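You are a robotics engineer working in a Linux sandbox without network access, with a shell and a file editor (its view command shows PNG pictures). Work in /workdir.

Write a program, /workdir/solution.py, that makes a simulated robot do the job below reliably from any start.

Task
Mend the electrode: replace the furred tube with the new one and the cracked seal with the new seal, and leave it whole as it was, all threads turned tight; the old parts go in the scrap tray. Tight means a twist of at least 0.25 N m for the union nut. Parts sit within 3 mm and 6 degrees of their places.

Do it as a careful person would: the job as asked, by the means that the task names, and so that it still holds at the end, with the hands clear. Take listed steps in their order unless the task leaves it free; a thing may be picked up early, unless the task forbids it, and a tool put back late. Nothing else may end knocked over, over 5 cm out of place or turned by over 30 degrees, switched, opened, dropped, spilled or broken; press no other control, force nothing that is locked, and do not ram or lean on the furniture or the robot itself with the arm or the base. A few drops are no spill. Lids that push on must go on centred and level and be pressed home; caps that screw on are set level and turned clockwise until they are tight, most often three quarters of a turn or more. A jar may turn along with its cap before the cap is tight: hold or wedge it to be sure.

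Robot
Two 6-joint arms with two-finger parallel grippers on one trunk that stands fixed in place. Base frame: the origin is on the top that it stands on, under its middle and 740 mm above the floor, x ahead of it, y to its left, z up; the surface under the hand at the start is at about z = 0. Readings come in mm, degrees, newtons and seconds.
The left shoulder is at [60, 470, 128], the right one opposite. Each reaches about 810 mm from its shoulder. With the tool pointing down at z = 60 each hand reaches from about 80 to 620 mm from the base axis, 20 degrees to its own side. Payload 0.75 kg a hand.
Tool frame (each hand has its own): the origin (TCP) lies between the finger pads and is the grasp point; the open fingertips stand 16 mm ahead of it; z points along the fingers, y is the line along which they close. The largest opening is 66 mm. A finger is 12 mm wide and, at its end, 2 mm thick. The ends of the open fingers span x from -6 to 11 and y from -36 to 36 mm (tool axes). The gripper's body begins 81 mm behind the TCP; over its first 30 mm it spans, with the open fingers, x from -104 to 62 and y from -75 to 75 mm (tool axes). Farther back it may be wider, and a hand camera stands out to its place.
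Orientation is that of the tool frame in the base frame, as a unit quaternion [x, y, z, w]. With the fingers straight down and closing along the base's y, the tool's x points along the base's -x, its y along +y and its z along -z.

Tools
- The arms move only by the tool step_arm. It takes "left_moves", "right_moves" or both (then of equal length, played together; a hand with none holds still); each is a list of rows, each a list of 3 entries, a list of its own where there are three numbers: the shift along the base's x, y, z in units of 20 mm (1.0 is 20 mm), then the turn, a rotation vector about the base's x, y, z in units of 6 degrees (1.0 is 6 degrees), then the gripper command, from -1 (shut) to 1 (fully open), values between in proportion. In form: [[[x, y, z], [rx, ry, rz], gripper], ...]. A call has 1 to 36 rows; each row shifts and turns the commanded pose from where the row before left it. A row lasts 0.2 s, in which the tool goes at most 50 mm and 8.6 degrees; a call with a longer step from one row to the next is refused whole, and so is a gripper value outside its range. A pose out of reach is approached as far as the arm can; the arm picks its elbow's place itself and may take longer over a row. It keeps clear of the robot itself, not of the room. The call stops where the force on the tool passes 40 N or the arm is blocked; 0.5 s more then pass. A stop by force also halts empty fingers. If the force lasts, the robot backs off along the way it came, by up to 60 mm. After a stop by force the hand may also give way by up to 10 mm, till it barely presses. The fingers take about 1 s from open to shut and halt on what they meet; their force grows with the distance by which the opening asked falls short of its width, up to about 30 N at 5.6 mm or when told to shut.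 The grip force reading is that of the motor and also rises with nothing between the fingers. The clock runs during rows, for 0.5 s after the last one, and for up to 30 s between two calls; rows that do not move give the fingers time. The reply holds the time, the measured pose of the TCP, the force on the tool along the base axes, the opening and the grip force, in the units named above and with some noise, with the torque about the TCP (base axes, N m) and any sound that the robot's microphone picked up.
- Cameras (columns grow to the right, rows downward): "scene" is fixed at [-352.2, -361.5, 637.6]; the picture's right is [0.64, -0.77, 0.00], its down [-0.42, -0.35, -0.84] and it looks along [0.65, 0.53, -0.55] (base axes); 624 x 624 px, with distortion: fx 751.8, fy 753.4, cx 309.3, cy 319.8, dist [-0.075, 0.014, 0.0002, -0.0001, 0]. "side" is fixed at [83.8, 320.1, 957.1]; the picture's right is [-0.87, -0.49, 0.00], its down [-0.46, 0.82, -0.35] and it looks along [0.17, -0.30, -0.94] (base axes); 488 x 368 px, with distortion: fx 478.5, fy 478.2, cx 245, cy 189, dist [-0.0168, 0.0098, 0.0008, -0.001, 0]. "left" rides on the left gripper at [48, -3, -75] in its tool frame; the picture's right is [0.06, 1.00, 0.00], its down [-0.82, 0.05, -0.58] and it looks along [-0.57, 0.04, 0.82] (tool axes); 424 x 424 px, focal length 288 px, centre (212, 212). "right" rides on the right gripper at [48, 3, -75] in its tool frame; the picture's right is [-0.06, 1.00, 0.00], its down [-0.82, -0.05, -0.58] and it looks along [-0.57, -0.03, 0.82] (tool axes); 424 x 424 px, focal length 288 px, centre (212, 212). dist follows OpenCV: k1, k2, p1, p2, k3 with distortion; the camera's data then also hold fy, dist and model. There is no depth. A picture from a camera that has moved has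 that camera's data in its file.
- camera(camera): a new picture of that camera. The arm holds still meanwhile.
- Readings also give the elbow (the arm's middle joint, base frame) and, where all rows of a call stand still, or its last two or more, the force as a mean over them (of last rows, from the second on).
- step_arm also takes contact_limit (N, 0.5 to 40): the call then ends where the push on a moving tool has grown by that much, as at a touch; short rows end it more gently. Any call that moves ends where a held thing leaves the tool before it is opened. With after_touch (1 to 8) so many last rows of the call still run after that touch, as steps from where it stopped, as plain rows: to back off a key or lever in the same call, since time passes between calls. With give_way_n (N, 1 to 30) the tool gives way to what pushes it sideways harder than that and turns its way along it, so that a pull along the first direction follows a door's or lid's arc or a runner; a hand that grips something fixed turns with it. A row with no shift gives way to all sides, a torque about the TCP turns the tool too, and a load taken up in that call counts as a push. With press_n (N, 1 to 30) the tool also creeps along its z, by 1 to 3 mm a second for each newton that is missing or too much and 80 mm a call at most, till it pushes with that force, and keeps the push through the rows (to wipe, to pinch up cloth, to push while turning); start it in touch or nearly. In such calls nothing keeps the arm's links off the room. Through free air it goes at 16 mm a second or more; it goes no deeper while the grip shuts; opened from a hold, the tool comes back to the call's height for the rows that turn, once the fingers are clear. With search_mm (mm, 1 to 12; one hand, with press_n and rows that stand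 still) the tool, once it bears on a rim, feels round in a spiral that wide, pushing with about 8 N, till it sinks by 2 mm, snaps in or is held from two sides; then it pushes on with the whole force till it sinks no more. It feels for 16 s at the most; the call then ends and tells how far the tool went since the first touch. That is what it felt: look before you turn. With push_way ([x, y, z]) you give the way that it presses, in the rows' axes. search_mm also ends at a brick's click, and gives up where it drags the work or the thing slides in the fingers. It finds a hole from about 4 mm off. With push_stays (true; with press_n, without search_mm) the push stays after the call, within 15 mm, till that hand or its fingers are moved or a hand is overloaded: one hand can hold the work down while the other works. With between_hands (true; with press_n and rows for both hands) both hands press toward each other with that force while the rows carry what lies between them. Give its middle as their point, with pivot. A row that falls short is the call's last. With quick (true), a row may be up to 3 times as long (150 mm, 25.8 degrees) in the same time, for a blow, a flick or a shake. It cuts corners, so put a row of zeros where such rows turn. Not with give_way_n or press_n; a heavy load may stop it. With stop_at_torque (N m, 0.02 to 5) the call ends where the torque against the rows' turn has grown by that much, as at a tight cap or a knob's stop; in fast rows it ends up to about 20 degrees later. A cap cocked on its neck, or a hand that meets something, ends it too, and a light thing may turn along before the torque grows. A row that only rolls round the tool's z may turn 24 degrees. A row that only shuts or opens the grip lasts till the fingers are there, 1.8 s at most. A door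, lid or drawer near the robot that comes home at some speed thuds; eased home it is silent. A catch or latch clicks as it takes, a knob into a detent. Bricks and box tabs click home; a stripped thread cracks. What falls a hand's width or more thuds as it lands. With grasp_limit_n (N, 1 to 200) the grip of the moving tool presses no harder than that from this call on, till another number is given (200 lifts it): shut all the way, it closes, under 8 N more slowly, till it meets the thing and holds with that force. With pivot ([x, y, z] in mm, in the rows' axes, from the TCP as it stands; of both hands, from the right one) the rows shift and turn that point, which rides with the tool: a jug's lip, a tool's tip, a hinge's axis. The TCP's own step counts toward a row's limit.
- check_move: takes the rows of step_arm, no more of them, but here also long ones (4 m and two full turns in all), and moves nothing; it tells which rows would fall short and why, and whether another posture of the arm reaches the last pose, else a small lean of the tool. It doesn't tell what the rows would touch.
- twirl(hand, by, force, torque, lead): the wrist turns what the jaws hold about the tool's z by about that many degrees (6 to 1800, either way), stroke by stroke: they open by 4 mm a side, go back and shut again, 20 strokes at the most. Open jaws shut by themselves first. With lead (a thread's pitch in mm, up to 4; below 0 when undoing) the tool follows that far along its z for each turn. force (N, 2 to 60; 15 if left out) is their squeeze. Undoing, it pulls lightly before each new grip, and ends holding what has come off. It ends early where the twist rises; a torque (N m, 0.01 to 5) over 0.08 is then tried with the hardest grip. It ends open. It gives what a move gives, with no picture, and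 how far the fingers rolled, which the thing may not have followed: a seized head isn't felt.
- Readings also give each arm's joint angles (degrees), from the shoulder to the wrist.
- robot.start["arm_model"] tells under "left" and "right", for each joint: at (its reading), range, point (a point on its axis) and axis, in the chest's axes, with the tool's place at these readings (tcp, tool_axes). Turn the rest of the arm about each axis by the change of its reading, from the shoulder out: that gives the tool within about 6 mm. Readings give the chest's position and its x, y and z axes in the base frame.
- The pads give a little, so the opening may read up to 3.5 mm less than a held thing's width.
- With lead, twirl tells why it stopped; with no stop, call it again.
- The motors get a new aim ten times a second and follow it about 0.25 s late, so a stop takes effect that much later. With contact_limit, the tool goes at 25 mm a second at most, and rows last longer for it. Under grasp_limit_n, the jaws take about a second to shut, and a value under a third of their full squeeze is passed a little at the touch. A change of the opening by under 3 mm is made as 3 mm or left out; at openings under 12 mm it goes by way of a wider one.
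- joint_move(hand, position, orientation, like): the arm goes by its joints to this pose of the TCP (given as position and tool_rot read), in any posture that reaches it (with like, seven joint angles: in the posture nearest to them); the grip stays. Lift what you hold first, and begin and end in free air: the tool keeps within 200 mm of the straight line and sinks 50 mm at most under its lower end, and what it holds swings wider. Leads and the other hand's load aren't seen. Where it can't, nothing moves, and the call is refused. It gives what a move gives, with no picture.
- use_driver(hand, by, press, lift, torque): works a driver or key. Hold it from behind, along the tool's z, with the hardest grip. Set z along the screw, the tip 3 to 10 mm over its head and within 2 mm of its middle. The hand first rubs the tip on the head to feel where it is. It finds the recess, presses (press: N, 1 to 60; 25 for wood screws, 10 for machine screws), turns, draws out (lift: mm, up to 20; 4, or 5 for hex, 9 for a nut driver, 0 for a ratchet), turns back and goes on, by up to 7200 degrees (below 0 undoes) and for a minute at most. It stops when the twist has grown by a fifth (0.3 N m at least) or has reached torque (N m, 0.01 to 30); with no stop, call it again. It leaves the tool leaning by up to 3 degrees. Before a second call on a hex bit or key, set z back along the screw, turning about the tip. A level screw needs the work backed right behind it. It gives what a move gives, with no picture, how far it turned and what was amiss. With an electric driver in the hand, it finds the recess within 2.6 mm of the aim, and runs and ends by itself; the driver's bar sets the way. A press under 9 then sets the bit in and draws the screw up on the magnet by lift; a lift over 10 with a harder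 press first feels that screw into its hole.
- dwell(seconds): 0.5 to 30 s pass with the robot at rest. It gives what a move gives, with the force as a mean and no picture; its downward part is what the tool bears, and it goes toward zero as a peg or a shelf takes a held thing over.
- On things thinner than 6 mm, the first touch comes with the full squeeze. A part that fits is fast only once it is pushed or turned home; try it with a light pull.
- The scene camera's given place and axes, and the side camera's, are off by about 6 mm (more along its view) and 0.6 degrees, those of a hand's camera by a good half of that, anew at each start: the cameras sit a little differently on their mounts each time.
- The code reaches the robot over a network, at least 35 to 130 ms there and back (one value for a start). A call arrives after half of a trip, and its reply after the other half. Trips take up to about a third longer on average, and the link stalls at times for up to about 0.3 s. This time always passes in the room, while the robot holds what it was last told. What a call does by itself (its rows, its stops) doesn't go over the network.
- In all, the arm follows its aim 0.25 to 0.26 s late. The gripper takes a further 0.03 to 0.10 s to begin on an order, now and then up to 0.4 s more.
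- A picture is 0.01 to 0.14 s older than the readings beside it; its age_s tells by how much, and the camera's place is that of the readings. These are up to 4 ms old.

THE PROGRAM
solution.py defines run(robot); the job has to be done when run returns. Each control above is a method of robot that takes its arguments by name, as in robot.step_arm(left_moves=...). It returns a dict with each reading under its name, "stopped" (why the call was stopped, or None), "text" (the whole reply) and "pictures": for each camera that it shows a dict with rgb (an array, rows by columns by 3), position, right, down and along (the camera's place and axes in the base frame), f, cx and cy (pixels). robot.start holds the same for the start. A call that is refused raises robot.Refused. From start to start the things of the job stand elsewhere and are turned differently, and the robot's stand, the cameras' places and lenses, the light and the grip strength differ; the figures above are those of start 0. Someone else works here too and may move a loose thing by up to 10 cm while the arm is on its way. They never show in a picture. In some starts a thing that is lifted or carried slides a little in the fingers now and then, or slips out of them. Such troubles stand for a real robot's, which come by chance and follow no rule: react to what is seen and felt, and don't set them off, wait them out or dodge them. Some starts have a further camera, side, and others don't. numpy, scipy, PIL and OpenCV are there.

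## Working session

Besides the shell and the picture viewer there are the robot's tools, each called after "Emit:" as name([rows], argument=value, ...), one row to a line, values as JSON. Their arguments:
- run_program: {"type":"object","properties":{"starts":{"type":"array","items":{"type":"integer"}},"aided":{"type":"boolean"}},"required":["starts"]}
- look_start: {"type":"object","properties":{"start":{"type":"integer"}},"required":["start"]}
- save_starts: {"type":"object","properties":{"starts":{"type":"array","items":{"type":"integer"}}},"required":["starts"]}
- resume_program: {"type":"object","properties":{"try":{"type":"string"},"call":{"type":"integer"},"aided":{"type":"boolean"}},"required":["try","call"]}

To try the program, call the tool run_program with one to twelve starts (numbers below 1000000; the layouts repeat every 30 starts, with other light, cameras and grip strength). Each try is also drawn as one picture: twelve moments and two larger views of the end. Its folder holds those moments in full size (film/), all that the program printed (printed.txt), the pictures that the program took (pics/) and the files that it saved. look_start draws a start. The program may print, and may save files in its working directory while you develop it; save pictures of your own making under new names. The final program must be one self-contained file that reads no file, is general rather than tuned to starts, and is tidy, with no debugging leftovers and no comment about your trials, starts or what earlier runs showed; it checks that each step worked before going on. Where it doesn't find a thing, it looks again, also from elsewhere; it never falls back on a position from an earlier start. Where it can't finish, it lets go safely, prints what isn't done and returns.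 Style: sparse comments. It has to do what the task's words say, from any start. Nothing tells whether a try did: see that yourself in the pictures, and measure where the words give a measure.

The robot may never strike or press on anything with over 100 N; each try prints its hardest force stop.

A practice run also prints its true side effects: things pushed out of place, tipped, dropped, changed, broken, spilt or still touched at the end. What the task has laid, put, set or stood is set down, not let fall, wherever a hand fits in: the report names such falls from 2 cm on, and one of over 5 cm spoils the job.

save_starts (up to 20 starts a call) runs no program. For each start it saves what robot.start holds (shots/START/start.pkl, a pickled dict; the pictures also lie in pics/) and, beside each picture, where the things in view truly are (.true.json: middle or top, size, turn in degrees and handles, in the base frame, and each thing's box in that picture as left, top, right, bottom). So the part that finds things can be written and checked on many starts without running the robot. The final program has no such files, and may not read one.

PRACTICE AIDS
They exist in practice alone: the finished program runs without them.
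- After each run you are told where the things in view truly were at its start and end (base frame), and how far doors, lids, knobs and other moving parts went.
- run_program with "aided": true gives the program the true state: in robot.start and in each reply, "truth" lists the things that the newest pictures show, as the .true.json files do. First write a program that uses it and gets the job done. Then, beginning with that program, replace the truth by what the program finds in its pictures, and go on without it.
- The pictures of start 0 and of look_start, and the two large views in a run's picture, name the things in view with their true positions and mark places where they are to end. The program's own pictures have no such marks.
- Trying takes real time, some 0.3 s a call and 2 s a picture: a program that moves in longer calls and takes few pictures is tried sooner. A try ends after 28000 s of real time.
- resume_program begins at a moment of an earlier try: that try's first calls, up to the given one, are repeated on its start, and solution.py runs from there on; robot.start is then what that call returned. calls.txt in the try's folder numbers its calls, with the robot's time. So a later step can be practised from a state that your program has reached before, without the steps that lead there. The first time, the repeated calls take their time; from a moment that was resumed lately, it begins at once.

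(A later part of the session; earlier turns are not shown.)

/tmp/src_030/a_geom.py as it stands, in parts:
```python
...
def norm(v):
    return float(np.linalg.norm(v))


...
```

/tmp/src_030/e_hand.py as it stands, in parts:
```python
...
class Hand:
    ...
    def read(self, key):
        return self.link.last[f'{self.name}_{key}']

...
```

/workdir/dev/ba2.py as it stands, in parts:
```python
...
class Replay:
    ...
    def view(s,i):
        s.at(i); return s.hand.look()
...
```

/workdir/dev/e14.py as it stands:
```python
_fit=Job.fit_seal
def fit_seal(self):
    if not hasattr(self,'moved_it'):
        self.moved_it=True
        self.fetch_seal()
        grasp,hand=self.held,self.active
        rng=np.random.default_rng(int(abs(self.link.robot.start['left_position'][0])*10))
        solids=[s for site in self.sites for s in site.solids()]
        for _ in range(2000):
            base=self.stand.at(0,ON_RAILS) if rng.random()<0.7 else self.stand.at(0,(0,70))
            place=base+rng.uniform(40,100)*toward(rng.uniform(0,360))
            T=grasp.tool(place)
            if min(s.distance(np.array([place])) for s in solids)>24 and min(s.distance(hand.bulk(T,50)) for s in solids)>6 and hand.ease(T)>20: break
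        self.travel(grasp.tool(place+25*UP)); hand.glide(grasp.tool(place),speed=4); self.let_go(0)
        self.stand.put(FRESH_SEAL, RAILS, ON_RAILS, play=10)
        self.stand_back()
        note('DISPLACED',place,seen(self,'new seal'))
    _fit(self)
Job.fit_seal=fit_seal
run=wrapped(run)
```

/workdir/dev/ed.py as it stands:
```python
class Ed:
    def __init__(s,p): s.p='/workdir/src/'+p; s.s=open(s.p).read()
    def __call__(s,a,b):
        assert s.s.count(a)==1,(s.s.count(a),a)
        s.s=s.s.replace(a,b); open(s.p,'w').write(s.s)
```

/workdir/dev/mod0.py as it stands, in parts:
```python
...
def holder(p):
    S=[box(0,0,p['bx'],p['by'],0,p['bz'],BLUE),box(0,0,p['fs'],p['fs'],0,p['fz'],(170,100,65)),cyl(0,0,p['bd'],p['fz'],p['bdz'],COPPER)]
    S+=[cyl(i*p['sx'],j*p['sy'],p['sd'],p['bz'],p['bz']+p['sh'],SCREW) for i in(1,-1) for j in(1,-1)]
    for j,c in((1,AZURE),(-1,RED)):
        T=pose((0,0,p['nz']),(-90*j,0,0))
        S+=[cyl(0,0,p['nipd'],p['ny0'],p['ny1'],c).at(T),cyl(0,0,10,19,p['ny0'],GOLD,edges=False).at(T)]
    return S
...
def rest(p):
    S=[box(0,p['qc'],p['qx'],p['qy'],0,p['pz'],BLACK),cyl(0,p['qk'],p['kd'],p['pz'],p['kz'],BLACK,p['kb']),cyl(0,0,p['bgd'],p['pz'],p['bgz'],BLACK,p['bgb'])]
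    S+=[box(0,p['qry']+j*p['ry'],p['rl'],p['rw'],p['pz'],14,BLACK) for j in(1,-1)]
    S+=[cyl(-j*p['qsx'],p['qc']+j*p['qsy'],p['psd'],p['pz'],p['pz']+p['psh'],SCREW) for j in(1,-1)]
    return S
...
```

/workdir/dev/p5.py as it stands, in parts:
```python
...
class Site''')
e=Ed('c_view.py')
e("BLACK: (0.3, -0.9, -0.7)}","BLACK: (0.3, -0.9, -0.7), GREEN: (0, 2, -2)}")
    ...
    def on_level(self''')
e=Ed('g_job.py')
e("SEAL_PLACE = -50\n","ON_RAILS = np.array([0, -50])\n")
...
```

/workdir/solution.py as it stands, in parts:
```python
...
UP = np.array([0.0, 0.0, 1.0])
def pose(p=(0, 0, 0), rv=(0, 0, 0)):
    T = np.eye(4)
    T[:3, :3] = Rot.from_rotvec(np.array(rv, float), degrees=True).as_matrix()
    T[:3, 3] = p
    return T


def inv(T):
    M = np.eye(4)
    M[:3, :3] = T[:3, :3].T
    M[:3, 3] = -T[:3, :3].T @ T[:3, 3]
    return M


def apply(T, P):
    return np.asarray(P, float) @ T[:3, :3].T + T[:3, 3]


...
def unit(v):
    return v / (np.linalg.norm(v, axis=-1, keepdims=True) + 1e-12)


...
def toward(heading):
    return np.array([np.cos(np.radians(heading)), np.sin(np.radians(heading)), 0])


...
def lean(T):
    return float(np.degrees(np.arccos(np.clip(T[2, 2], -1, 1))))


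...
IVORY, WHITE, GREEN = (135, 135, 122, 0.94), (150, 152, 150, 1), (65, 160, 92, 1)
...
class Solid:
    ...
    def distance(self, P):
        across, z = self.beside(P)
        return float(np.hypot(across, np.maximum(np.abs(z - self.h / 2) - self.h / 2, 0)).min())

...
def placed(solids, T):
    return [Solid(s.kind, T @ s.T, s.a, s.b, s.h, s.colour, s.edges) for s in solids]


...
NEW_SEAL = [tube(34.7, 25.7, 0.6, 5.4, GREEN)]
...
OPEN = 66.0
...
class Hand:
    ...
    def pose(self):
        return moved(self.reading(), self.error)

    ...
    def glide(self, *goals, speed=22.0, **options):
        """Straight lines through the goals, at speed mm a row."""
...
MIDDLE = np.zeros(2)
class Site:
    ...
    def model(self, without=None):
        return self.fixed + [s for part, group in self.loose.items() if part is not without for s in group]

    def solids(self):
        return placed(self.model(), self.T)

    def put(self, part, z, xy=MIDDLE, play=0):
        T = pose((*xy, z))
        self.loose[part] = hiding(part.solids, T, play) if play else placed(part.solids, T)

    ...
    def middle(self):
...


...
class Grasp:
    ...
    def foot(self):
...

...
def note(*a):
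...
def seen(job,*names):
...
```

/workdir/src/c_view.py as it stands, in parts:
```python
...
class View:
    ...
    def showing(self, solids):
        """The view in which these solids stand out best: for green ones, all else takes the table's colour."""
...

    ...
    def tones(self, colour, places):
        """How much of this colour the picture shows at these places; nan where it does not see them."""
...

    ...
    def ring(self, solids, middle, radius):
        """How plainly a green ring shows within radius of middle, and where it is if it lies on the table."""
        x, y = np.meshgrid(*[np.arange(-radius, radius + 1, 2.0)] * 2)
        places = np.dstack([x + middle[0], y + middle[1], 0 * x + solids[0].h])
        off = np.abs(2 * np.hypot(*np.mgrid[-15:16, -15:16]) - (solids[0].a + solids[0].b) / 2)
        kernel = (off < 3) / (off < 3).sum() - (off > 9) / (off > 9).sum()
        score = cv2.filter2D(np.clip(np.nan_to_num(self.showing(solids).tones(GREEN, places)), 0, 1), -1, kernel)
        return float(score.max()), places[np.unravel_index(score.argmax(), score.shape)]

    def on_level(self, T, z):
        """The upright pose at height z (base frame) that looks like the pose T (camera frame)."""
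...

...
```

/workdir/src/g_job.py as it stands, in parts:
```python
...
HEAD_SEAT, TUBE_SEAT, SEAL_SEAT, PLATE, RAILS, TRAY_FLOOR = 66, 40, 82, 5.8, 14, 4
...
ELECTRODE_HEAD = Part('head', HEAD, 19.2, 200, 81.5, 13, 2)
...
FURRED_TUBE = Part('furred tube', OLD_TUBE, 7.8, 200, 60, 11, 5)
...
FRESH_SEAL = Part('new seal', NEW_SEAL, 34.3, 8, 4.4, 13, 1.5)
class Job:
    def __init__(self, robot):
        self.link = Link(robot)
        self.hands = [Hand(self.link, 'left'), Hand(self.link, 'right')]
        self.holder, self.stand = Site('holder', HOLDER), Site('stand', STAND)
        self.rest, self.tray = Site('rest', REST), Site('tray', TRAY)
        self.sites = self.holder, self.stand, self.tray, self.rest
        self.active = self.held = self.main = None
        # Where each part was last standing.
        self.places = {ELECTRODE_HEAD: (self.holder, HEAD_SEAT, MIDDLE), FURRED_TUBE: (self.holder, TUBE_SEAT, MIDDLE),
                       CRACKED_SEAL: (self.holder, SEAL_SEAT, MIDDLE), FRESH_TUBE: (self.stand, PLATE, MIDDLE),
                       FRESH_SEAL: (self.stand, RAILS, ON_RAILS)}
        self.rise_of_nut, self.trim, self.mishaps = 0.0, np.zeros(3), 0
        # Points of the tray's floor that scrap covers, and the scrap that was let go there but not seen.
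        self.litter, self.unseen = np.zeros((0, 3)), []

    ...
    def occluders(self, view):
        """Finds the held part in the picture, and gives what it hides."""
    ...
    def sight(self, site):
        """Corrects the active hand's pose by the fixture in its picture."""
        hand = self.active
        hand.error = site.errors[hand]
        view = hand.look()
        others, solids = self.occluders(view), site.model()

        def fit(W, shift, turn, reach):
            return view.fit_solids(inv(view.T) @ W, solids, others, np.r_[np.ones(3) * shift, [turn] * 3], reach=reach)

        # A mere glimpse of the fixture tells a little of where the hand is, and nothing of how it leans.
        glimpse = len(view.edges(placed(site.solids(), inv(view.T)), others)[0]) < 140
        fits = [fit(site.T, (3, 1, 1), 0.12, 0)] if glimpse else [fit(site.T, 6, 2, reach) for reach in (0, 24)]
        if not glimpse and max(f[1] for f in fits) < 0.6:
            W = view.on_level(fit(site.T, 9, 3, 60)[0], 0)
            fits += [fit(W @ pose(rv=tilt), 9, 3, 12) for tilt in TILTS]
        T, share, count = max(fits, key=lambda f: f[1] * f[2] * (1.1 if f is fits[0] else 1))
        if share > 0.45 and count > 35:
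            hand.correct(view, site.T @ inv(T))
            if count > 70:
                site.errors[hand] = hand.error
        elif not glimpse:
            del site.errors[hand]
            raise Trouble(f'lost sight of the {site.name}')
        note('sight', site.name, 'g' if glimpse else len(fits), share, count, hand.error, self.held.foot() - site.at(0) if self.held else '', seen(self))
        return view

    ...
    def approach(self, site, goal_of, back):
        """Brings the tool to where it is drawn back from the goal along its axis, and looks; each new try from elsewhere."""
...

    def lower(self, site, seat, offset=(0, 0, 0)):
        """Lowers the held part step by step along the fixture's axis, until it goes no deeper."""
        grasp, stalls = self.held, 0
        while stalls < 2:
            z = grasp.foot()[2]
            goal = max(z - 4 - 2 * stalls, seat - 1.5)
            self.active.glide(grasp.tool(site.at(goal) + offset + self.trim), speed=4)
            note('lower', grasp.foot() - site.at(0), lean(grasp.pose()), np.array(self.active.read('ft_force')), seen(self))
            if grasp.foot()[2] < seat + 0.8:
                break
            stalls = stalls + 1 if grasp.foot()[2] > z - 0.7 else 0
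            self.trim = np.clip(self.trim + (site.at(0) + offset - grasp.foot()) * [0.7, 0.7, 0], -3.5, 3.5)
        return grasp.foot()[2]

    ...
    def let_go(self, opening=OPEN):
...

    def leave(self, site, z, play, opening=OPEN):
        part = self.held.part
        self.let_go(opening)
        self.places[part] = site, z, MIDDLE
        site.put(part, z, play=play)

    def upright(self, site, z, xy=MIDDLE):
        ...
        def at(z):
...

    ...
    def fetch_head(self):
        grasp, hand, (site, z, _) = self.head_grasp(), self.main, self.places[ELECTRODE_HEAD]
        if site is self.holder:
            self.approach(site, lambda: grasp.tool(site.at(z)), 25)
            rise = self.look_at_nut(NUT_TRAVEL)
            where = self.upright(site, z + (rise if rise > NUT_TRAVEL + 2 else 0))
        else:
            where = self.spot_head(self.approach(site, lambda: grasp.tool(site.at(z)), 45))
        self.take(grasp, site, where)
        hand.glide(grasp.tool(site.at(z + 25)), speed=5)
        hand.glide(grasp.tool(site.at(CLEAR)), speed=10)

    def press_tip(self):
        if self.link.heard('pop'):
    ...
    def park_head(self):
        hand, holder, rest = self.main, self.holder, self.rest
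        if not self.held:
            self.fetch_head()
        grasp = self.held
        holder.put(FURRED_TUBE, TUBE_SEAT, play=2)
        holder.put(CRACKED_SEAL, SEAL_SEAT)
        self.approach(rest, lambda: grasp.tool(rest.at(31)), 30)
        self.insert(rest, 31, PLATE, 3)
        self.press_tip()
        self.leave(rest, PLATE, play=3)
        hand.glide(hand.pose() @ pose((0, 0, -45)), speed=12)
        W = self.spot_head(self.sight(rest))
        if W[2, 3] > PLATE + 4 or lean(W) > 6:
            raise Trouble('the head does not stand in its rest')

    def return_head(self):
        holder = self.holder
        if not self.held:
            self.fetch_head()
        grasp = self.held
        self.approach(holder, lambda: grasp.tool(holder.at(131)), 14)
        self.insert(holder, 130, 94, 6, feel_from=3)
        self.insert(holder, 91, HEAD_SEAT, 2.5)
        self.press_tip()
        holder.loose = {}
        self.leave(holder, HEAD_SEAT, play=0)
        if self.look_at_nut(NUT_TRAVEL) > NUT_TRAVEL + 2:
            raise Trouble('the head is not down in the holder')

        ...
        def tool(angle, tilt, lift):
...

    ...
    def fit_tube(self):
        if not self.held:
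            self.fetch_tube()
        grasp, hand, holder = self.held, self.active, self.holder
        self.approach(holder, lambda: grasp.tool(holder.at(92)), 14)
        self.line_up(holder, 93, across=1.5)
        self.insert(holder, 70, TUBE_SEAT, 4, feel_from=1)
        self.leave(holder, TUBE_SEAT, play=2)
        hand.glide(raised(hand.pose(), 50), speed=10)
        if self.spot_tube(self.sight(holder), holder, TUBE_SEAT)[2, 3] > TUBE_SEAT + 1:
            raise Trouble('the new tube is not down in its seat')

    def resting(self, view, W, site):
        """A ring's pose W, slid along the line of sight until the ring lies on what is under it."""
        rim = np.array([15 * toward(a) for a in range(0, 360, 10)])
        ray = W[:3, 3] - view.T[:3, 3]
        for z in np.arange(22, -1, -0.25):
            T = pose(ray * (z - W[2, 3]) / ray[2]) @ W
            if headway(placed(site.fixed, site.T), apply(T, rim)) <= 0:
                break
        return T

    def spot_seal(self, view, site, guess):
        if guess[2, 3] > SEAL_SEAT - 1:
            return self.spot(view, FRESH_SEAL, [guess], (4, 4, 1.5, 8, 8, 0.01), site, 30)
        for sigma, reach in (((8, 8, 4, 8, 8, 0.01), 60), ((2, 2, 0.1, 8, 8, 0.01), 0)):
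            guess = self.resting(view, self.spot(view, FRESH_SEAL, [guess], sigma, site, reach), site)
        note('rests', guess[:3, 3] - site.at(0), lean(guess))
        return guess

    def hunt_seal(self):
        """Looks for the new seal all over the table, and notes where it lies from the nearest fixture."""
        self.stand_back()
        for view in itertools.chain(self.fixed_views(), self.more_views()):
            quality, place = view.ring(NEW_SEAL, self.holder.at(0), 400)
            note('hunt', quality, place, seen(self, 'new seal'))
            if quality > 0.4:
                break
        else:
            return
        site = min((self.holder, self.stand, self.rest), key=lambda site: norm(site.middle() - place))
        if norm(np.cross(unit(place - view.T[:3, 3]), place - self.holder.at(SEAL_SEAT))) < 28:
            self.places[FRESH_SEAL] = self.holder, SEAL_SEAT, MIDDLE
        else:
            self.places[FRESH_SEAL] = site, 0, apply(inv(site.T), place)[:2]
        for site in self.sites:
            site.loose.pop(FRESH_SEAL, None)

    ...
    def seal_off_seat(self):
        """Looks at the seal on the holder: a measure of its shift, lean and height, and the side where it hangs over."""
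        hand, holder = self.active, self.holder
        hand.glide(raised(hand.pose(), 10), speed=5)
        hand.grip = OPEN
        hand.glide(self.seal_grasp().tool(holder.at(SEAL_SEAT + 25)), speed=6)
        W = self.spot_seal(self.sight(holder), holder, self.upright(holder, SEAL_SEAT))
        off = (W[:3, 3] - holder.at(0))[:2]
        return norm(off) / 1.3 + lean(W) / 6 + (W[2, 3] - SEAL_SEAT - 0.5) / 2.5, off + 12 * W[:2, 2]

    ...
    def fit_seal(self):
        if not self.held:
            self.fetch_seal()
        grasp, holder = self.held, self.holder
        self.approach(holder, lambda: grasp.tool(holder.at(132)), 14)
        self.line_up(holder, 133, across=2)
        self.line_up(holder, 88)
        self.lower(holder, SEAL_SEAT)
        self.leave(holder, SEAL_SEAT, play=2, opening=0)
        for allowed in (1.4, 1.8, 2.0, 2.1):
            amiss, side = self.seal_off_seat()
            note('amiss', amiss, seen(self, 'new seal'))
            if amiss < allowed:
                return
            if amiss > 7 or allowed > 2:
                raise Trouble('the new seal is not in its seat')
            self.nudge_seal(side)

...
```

View /workdir/v/m.png

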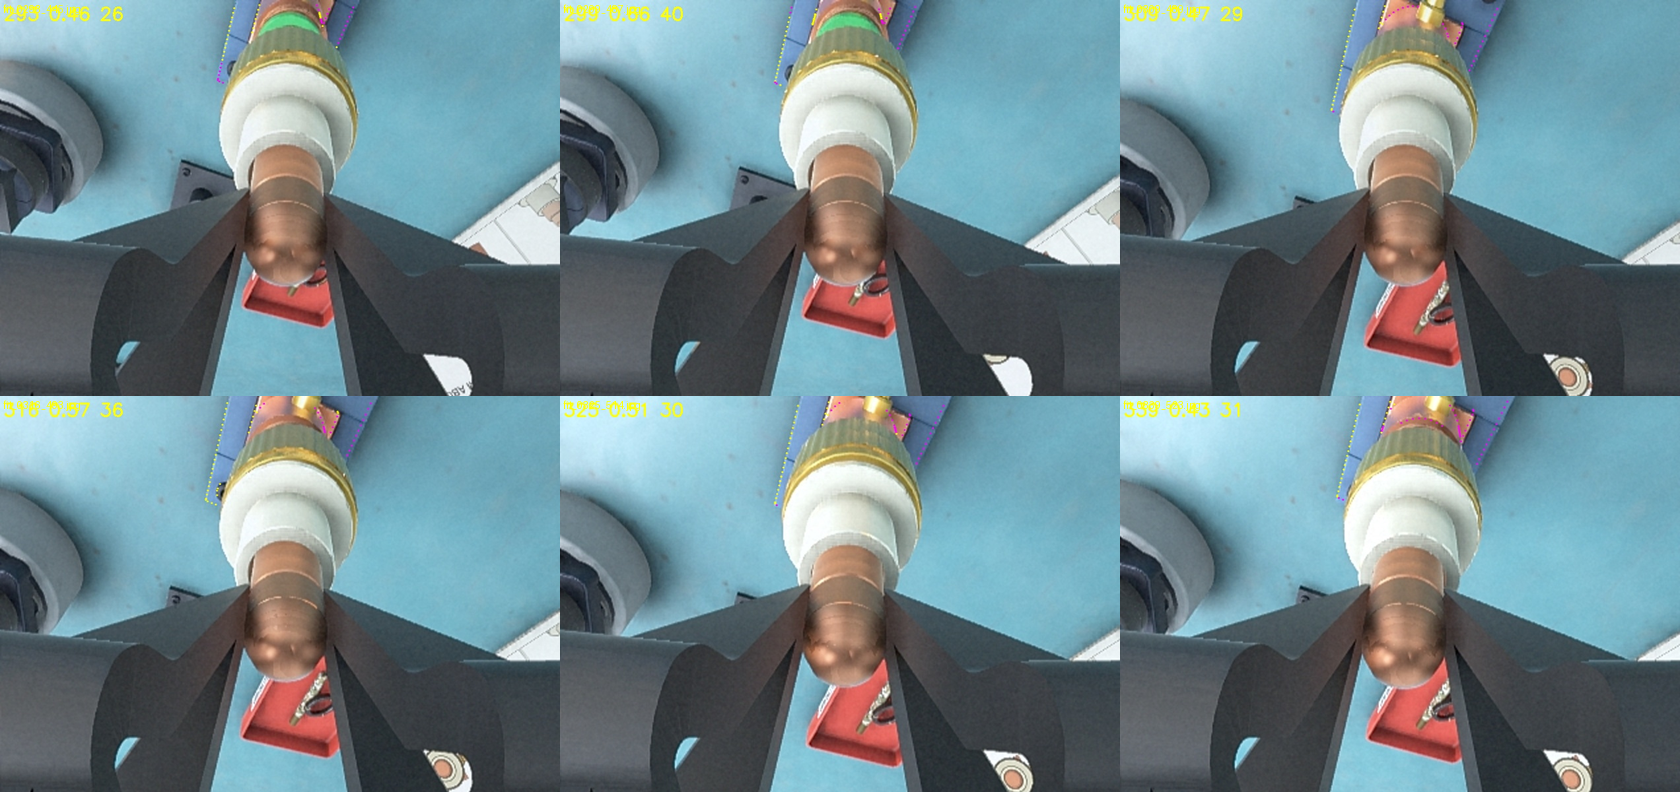

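```bash
cd /workdir && cat > dev/t_ret.py <<'EOF'
import glob,re,json,sys,numpy as np
R={k:[] for k in('glimpse','stored','take')}
for d in sorted(sum((glob.glob('/workdir/runs/%s_*'%n) for n in sys.argv[1:]),[])):
    L=open(d+'/notes.txt').read().split('\n')
    arr=lambda l:[np.array(json.loads(x)) for x in re.findall(r'\[[-\d., e]+\]',l)]
    take=stored=None; step=''; rows=[]; S0=None; first_held=None
    for i,l in enumerate(L):
        if '=====' in l: step=l.split()[2]
        if ' sight holder' in l:
            a=arr(l)
            if step=='park_head' and take is None and 'took head' in ''.join(L[i+1:i+2]): take=a[0]
            if step=='fit_seal': stored=a[0]
            if step=='return_head' and 'shank[' in l and len(a)==3: rows.append(a)
        if 'took head' in l and S0 is None: S0=arr(l)[-1]
        if step=='park_head' and ' held ' in l and first_held is None: first_held=arr(l)[0]
    if take is None or not rows: continue
    H=np.round(S0/10)*10; H[2]=47
    res={k:[] for k in R}
    for E,F,S in rows:
        for k,E2 in (('glimpse',E),('stored',stored),('take',take)):
            dE=E2-E
            F2=F+dE[:3]+np.cross(np.radians(dE[3:]),[0,0,-81])
            res[k].append(F2-(S+0.5-H))
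    for k in R: R[k].append(np.mean(res[k],0))
    print(d[-7:],len(rows),*('%s %s'%(k[0],np.round(R[k][-1],1)) for k in R),np.round(first_held,1))
for k in R:
    A=np.array(R[k]); print(k,'mean',A.mean(0).round(2),'rms xy',np.sqrt((A[:,:2]**2).sum(1).mean()).round(2),'sd z',A[:,2].std().round(2),'max',np.linalg.norm(A[:,:2],axis=1).max().round(1),np.abs(A[:,2]).max().round(1))
EOF
python dev/t_ret.py 028 029 030 031
```

```text
tart100 5 g [ 0.9 -0.2 -0.1] s [-0.4 -0.2  0.2] t [-0.2  0.4 -0.6] [-0.6  0.5 -0.9 -0.3 -0.7  0. ]
tart101 5 g [-1.3 -0.2 -0.2] s [-4.6 -9.5  0.8] t [-0.8 -0.1 -0.4] [-4.   0.2  0.3 -0.  -2.5  0. ]
tart102 5 g [-0.1  0.1  0.4] s [ 4.   2.6 -0.3] t [ 0.6  0.3 -0.6] [-1.6  0.8 -0.7 -0.5 -0.8  0. ]
tart103 5 g [-0.2  0.2 -0.4] s [ 7.9 -5.3 -2.8] t [-0.4  0.7 -0.6] [-0.4  0.2 -0.7 -0.3  0.1 -0. ]
tart104 6 g [-0.7  1.6  0.2] s [10.1 10.  -1.7] t [-0.1  1.4  0. ] [-22.9  -0.2   5.8   0.4 -16.2  -0. ]
tart105 5 g [-1.1  0.2 -0.2] s [-0.2 -0.4 -1.5] t [-0.3  1.   0.5] [-1.9  0.4 -0.8 -0.3 -1.8  0. ]
tart106 6 g [-0.9 -0.  -0.9] s [-7.1 -8.9  5.2] t [-1.   0.1 -0.8] [-2.1 -1.3  0.6  0.6 -1.6 -0. ]
tart107 5 g [-0.2 -0.6 -0. ] s [-0.4 -0.5  0.3] t [ 0.4  0.3 -1. ] [-1.7  1.2 -0.  -0.8 -1.   0. ]
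tart108 5 g [-0.8 -0.4  0. ] s [-0.2  8.7 -1.9] t [-1.  -0.3 -0. ] [-3.2 -1.4  0.9  0.5 -2.3 -0. ]
tart109 5 g [ 1.5 -1.2  0.1] s [ 0.2 -0.1 -0.2] t [-0.5 -0.1 -0.5] [-2.   0.3 -0.1 -0.2 -1.6  0. ]
start83 5 g [-0.9 -0.4 -0.8] s [  0.7 -10.9   1.5] t [ 0.4 -0.1 -1.1] [-1.4 -0.2  0.6 -0.1 -1.1  0. ]
start89 5 g [-0.9 -0.4 -0.5] s [-11.3  -5.    1.3] t [-1.4 -0.3 -0.4] [-1.4 -0.4  0.  -0.  -1.1 -0. ]
tart111 5 g [ 0.4 -0.9 -0.3] s [-7.4 16.8 -0.8] t [-0.4 -1.2 -0.1] [-0.8 -0.1 -0.1  0.1  0.  -0. ]
tart112 5 g [ 2.2 -1.7 -0.1] s [ 1.  -0.5 -0. ] t [ 1.  -0.6 -1.1] [-1.3  1.  -0.3 -0.6 -0.6  0. ]
tart113 5 g [-0.1  0.1 -0.1] s [  0.4 -10.2   2.3] t [ 0.7  0.2 -0.5] [-0.3  0.1 -1.   0.  -0.5  0. ]
tart114 5 g [-0.1 -0.1 -0.9] s [-6.1 -2.7 -3.7] t [-0.4 -0.5 -1. ] [-0.6 -1.  -0.7  0.7 -0.5 -0. ]
tart115 5 g [ 0.2  0.1 -0.5] s [ 1.9  3.2 -3.5] t [-0.1 -0.4 -0.7] [-0.9 -0.3 -0.2  0.3 -0.8 -0. ]
tart116 5 g [-0.2 -0.6  0.1] s [-1.3  7.3 -0.7] t [-0.  -0.3 -1. ] [-0.6  0.6  0.5 -0.2 -0.3  0. ]
tart117 5 g [-0.1 -0.3 -0.1] s [  5.7 -24.7  -2.4] t [0.6 0.2 0.4] [-0.7  0.4 -0.9 -0.2 -0.1  0. ]
tart118 5 g [-0.5 -0.7 -0.6] s [-4.7 20.4 -0.6] t [-0.4 -0.9 -0.8] [-2.2 -0.3  0.4  0.2 -1.3 -0. ]
tart119 5 g [ 0.6 -0.9 -1.5] s [-10.6  -5.   -0. ] t [-0.  -1.1 -1.1] [-1.7 -0.9  0.1  0.5 -0.9 -0. ]
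tart120 5 g [ 2.1 -0.5 -0.5] s [-0.5 -0.6 -1. ] t [-0.1 -0.3 -0.7] [ 0.8 -0.8  0.5  0.4  0.6 -0. ]
tart121 5 g [ 2.5 -0.3 -0.7] s [ 0.2  0.1 -0.6] t [0.2 0.1 0. ] [ 0.3 -1.2 -0.4  0.8 -0.  -0. ]
tart110 5 g [-0.5 -0.2  2.7] s [-0.5  0.3  3. ] t [-1.2 -0.3 -0.6] [-1.   1.1 -0.2 -0.8 -0.1  0. ]
tart122 5 g [-0.   0.1  0.9] s [-0.8 -0.8  0.8] t [-0.1 -0.8 -0.1] [-1.2  0.4 -0.3 -0.2 -0.5  0. ]
tart123 7 g [-0.1 -0.6  0. ] s [ 2.6  6.3 -1.6] t [-0.7 -0.6 -0.1] [-0.2 -0.7  0.4  0.3 -0.1 -0. ]
tart124 5 g [-0.8 -0.4  0.4] s [ 6.8 -8.  -3.9] t [-0.3 -0.8 -0.5] [-1.6 -0.4  0.2  0.  -0.8 -0. ]
tart125 5 g [ 0.6 -1.6  0.8] s [ 0.4 -0.4 -0. ] t [ 0.2 -0.7 -0.9] [-1.1  0.3  0.1 -0.1 -0.4  0. ]
tart126 5 g [-0.4 -0.2 -0.9] s [-1.   0.1 -1. ] t [-0.4 -0.9 -0.9] [-1.  -1.4 -0.2  0.8 -0.2 -0. ]
tart127 5 g [-1.  -1.2  0.2] s [-3.8  5.6  1.9] t [-1.  -0.5  0.1] [-2.1 -0.6  0.   0.1 -1.1 -0. ]
tart128 5 g [ 1.3 -2.2 -0.5] s [-0.5 -1.5 -0.3] t [-0.2 -1.8 -0.2] [-1.7  0.1 -0.6 -0.3 -0.6  0. ]
tart129 5 g [-1.5 -0.4  0.5] s [-0.8 -0.2  0.2] t [-0.6 -0.2 -0.6] [-0.8  0.6 -0.3 -0.2 -0.6  0. ]
tart130 5 g [ 1.9 -0.3  0.7] s [-0.4 -1.   0.9] t [ 1.  -0.3  0. ] [-0.8  0.7 -0.4 -0.2 -0.5  0. ]
tart131 5 g [-0.5 -0.2  0.8] s [-4.4 -9.3  0.4] t [ 0.1 -0.   0.5] [-2.8  0.4 -1.1 -0.2 -1.5  0. ]
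tart132 5 g [0.1 0.2 0.7] s [4.1 2.2 0.4] t [ 0.8 -0.2  0.1] [-1.9  0.3 -0.2 -0.2 -0.9  0. ]
tart133 5 g [ 0.1 -0.2 -0.2] s [ 7.9 -5.7 -1.9] t [-0.2  0.  -0.1] [-1.2  0.4 -0.6 -0.2 -0.8  0. ]
tart135 5 g [ 1.6 -0.3 -0.5] s [ 0.2  0.  -1.2] t [0.9 0.3 0.4] [ 1.2  0.3 -0.8 -0.2  1.   0. ]
tart136 5 g [-0.1  0.7 -0.3] s [-6.4 -9.1  5.5] t [-0.5  1.3 -0.4] [ 0.5  0.  -0.4 -0.1  0.1  0. ]
tart137 5 g [1.6 0.4 0.5] s [-0.3 -0.1  0.6] t [ 0.4 -0.2 -0.4] [-1.3 -1.2 -0.4  0.7 -0.2 -0. ]
tart139 5 g [ 2.1 -0.7  0.3] s [0.8 0.3 0.2] t [ 0.6  0.2 -0.2] [ 0.7  1.1 -1.  -0.6  0.5  0. ]
tart140 22 g [ 1.2 -2.2  2.9] s [ 1.9 -2.1  4.1] t [ 0.3 -1.6  0.4] [ 0.4  0.6 -0.8 -0.9  0.2  0. ]
tart141 6 g [ 0.1 -0.1 -0.3] s [-7.3 17.7 -1. ] t [-0.3 -0.6 -0.4] [-1.   0.2  0.2  0.  -0.3 -0. ]
tart142 5 g [ 1.6 -0.7  0.7] s [0.2 0.4 1.2] t [ 0.9 -0.1 -0.5] [-0.7  0.2  0.4 -0.1 -0.1  0. ]
glimpse mean [ 0.22 -0.4   0.04] rms xy 1.33 sd z 0.81 max 2.7 2.9
stored mean [-0.56 -0.48 -0.05] rms xy 9.17 sd z 2.03 max 25.4 5.5
take mean [-0.08 -0.21 -0.38] rms xy 0.91 sd z 0.46 max 1.8 1.1
```

```bash
cd /workdir/dev && cat > p6.py <<'EOF'
from ed import Ed
e=Ed('c_view.py')
e('''within radius of middle, and where it is if it lies on the table."""''','''within radius of middle, and where its foot is if it lies at that height."""''')
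e("y + middle[1], 0 * x + solids[0].h])\n        off","y + middle[1], 0 * x + middle[2]])\n        off")
e('''        score = cv2.filter2D(np.clip(np.nan_to_num(self.showing(solids).tones(GREEN, places)), 0, 1), -1, kernel)
''','''        tones = self.showing(solids).tones(GREEN, places + solids[0].h * UP)
        score = cv2.filter2D(np.clip(np.nan_to_num(tones), 0, 1), -1, kernel)
''')
e=Ed('g_job.py')
e('''        self.rise_of_nut, self.trim, self.mishaps = 0.0, np.zeros(3), 0
''','''        self.rise_of_nut, self.trim, self.mishaps = 0.0, np.zeros(3), 0
        self.error_at_head = None
''')
e('''        others, solids = self.occluders(view), site.model()

        def fit(W''','''        others, solids = self.occluders(view), site.model()
        if site is self.holder and self.held and self.held.part is ELECTRODE_HEAD:
            # The head hides the holder, but the arm stands as it did when it took the head from there.
            hand.error = self.error_at_head
            note('sight', site.name, 'h', hand.error, self.held.foot() - site.at(0), seen(self))
            return view

        def fit(W''')
e('''        self.take(grasp, site, where)
        hand.glide(grasp.tool(site.at(z + 25)), speed=5)
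''','''        self.take(grasp, site, where)
        if site is self.holder:
            self.error_at_head = hand.error
        hand.glide(grasp.tool(site.at(z + 25)), speed=5)
''')
e('''    def lower(self, site, seat, offset''','''    def bring(self, site, seat, z, back):
        """Carries the held part to over its seat, where it will be looked for if it slips out from now on."""
        grasp = self.held
        self.approach(site, lambda: grasp.tool(site.at(z)), back)
        self.places[grasp.part] = site, seat, MIDDLE

    def lower(self, site, seat, offset''')
e('''    def leave(self, site, z, play, opening=OPEN):
        part = self.held.part
        self.let_go(opening)
        self.places[part] = site, z, MIDDLE
        site.put(part, z, play=play)
''','''    def leave(self, play, opening=OPEN):
        part = self.held.part
        site, z, _ = self.places[part]
        self.let_go(opening)
        site.put(part, z, play=play)
''')
e('''        grasp = self.held
        holder.put(FURRED_TUBE''','''        holder.put(FURRED_TUBE''')
e("        self.approach(rest, lambda: grasp.tool(rest.at(31)), 30)\n","        self.bring(rest, PLATE, 31, 30)\n")
e("self.leave(rest, PLATE, play=3)","self.leave(play=3)")
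e('''        grasp = self.held
        self.approach(holder, lambda: grasp.tool(holder.at(131)), 14)
''','''        self.bring(holder, HEAD_SEAT, 131, 14)
''')
e("self.leave(holder, HEAD_SEAT, play=0)","self.leave(play=0)")
e('''        grasp, hand, holder = self.held, self.active, self.holder
        self.approach(holder, lambda: grasp.tool(holder.at(92)), 14)
''','''        hand, holder = self.active, self.holder
        self.bring(holder, TUBE_SEAT, 92, 14)
''')
e("self.leave(holder, TUBE_SEAT, play=2)","self.leave(play=2)")
e('''        grasp, holder = self.held, self.holder
        self.approach(holder, lambda: grasp.tool(holder.at(132)), 14)
''','''        holder = self.holder
        self.bring(holder, SEAL_SEAT, 132, 14)
''')
e("self.leave(holder, SEAL_SEAT, play=2, opening=0)","self.leave(play=2, opening=0)")
e('''        rim = np.array([15 * toward(a) for a in range(0, 360, 10)])
        ray = W[:3, 3] - view.T[:3, 3]
''','''        rim = np.array([15 * toward(a) for a in range(0, 360, 10)])
        ray, flat = W[:3, 3] - view.T[:3, 3], view.on_level(inv(view.T) @ W, 0)
        if lean(W) < 12 and min(solid.distance(apply(flat, rim)) for solid in placed(site.fixed, site.T)) > 1:
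            return flat
''')
e('''        for sigma, reach in (((8, 8, 4, 8, 8, 0.01), 60), ((2, 2, 0.1, 8, 8, 0.01), 0)):
''','''        guess = pose(view.ring(NEW_SEAL, guess[:3, 3], 80)[1] - guess[:3, 3]) @ guess
        for sigma, reach in (((8, 8, 4, 8, 8, 0.01), 16), ((2, 2, 0.1, 8, 8, 0.01), 0)):
''')
e('''        if norm(np.cross(unit(place - view.T[:3, 3]), place - self.holder.at(SEAL_SEAT))) < 28:
''','''        in_line = norm(np.cross(unit(place - view.T[:3, 3]), place - self.holder.at(SEAL_SEAT))) < 45
        if in_line and self.places[FRESH_SEAL][1] != SEAL_SEAT:
''')
EOF
python p6.py && cd .. && ./mk.sh dev/e14.py && grep -n "grasp" src/g_job.py | sed -n 1,5p >/dev/null; python - <<'EOF'
import ast,builtins,symtable
src=open('/workdir/solution.py').read()
top=symtable.symtable(src,'s','exec')
G={s.get_name() for s in top.get_symbols() if s.is_assigned() or s.is_imported() or s.is_namespace()}|set(dir(builtins))
def walk(t):
    for s in t.get_symbols():
        if s.is_global() and s.get_name() not in G: print('undefined',t.get_name(),s.get_name())
        if t.get_type()=='function' and s.is_local() and not s.is_referenced() and not s.is_parameter() and s.get_name()!='_' and not any(s.get_name() in [x.get_name() for x in c.get_symbols()] for c in t.get_children()): print('unused',t.get_name(),s.get_name())
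    for c in t.get_children(): walk(c)
walk(top)
EOF
```

```text
unused edges uv
unused calibrate given
unused calibrate edges_at
unused spot showing
```

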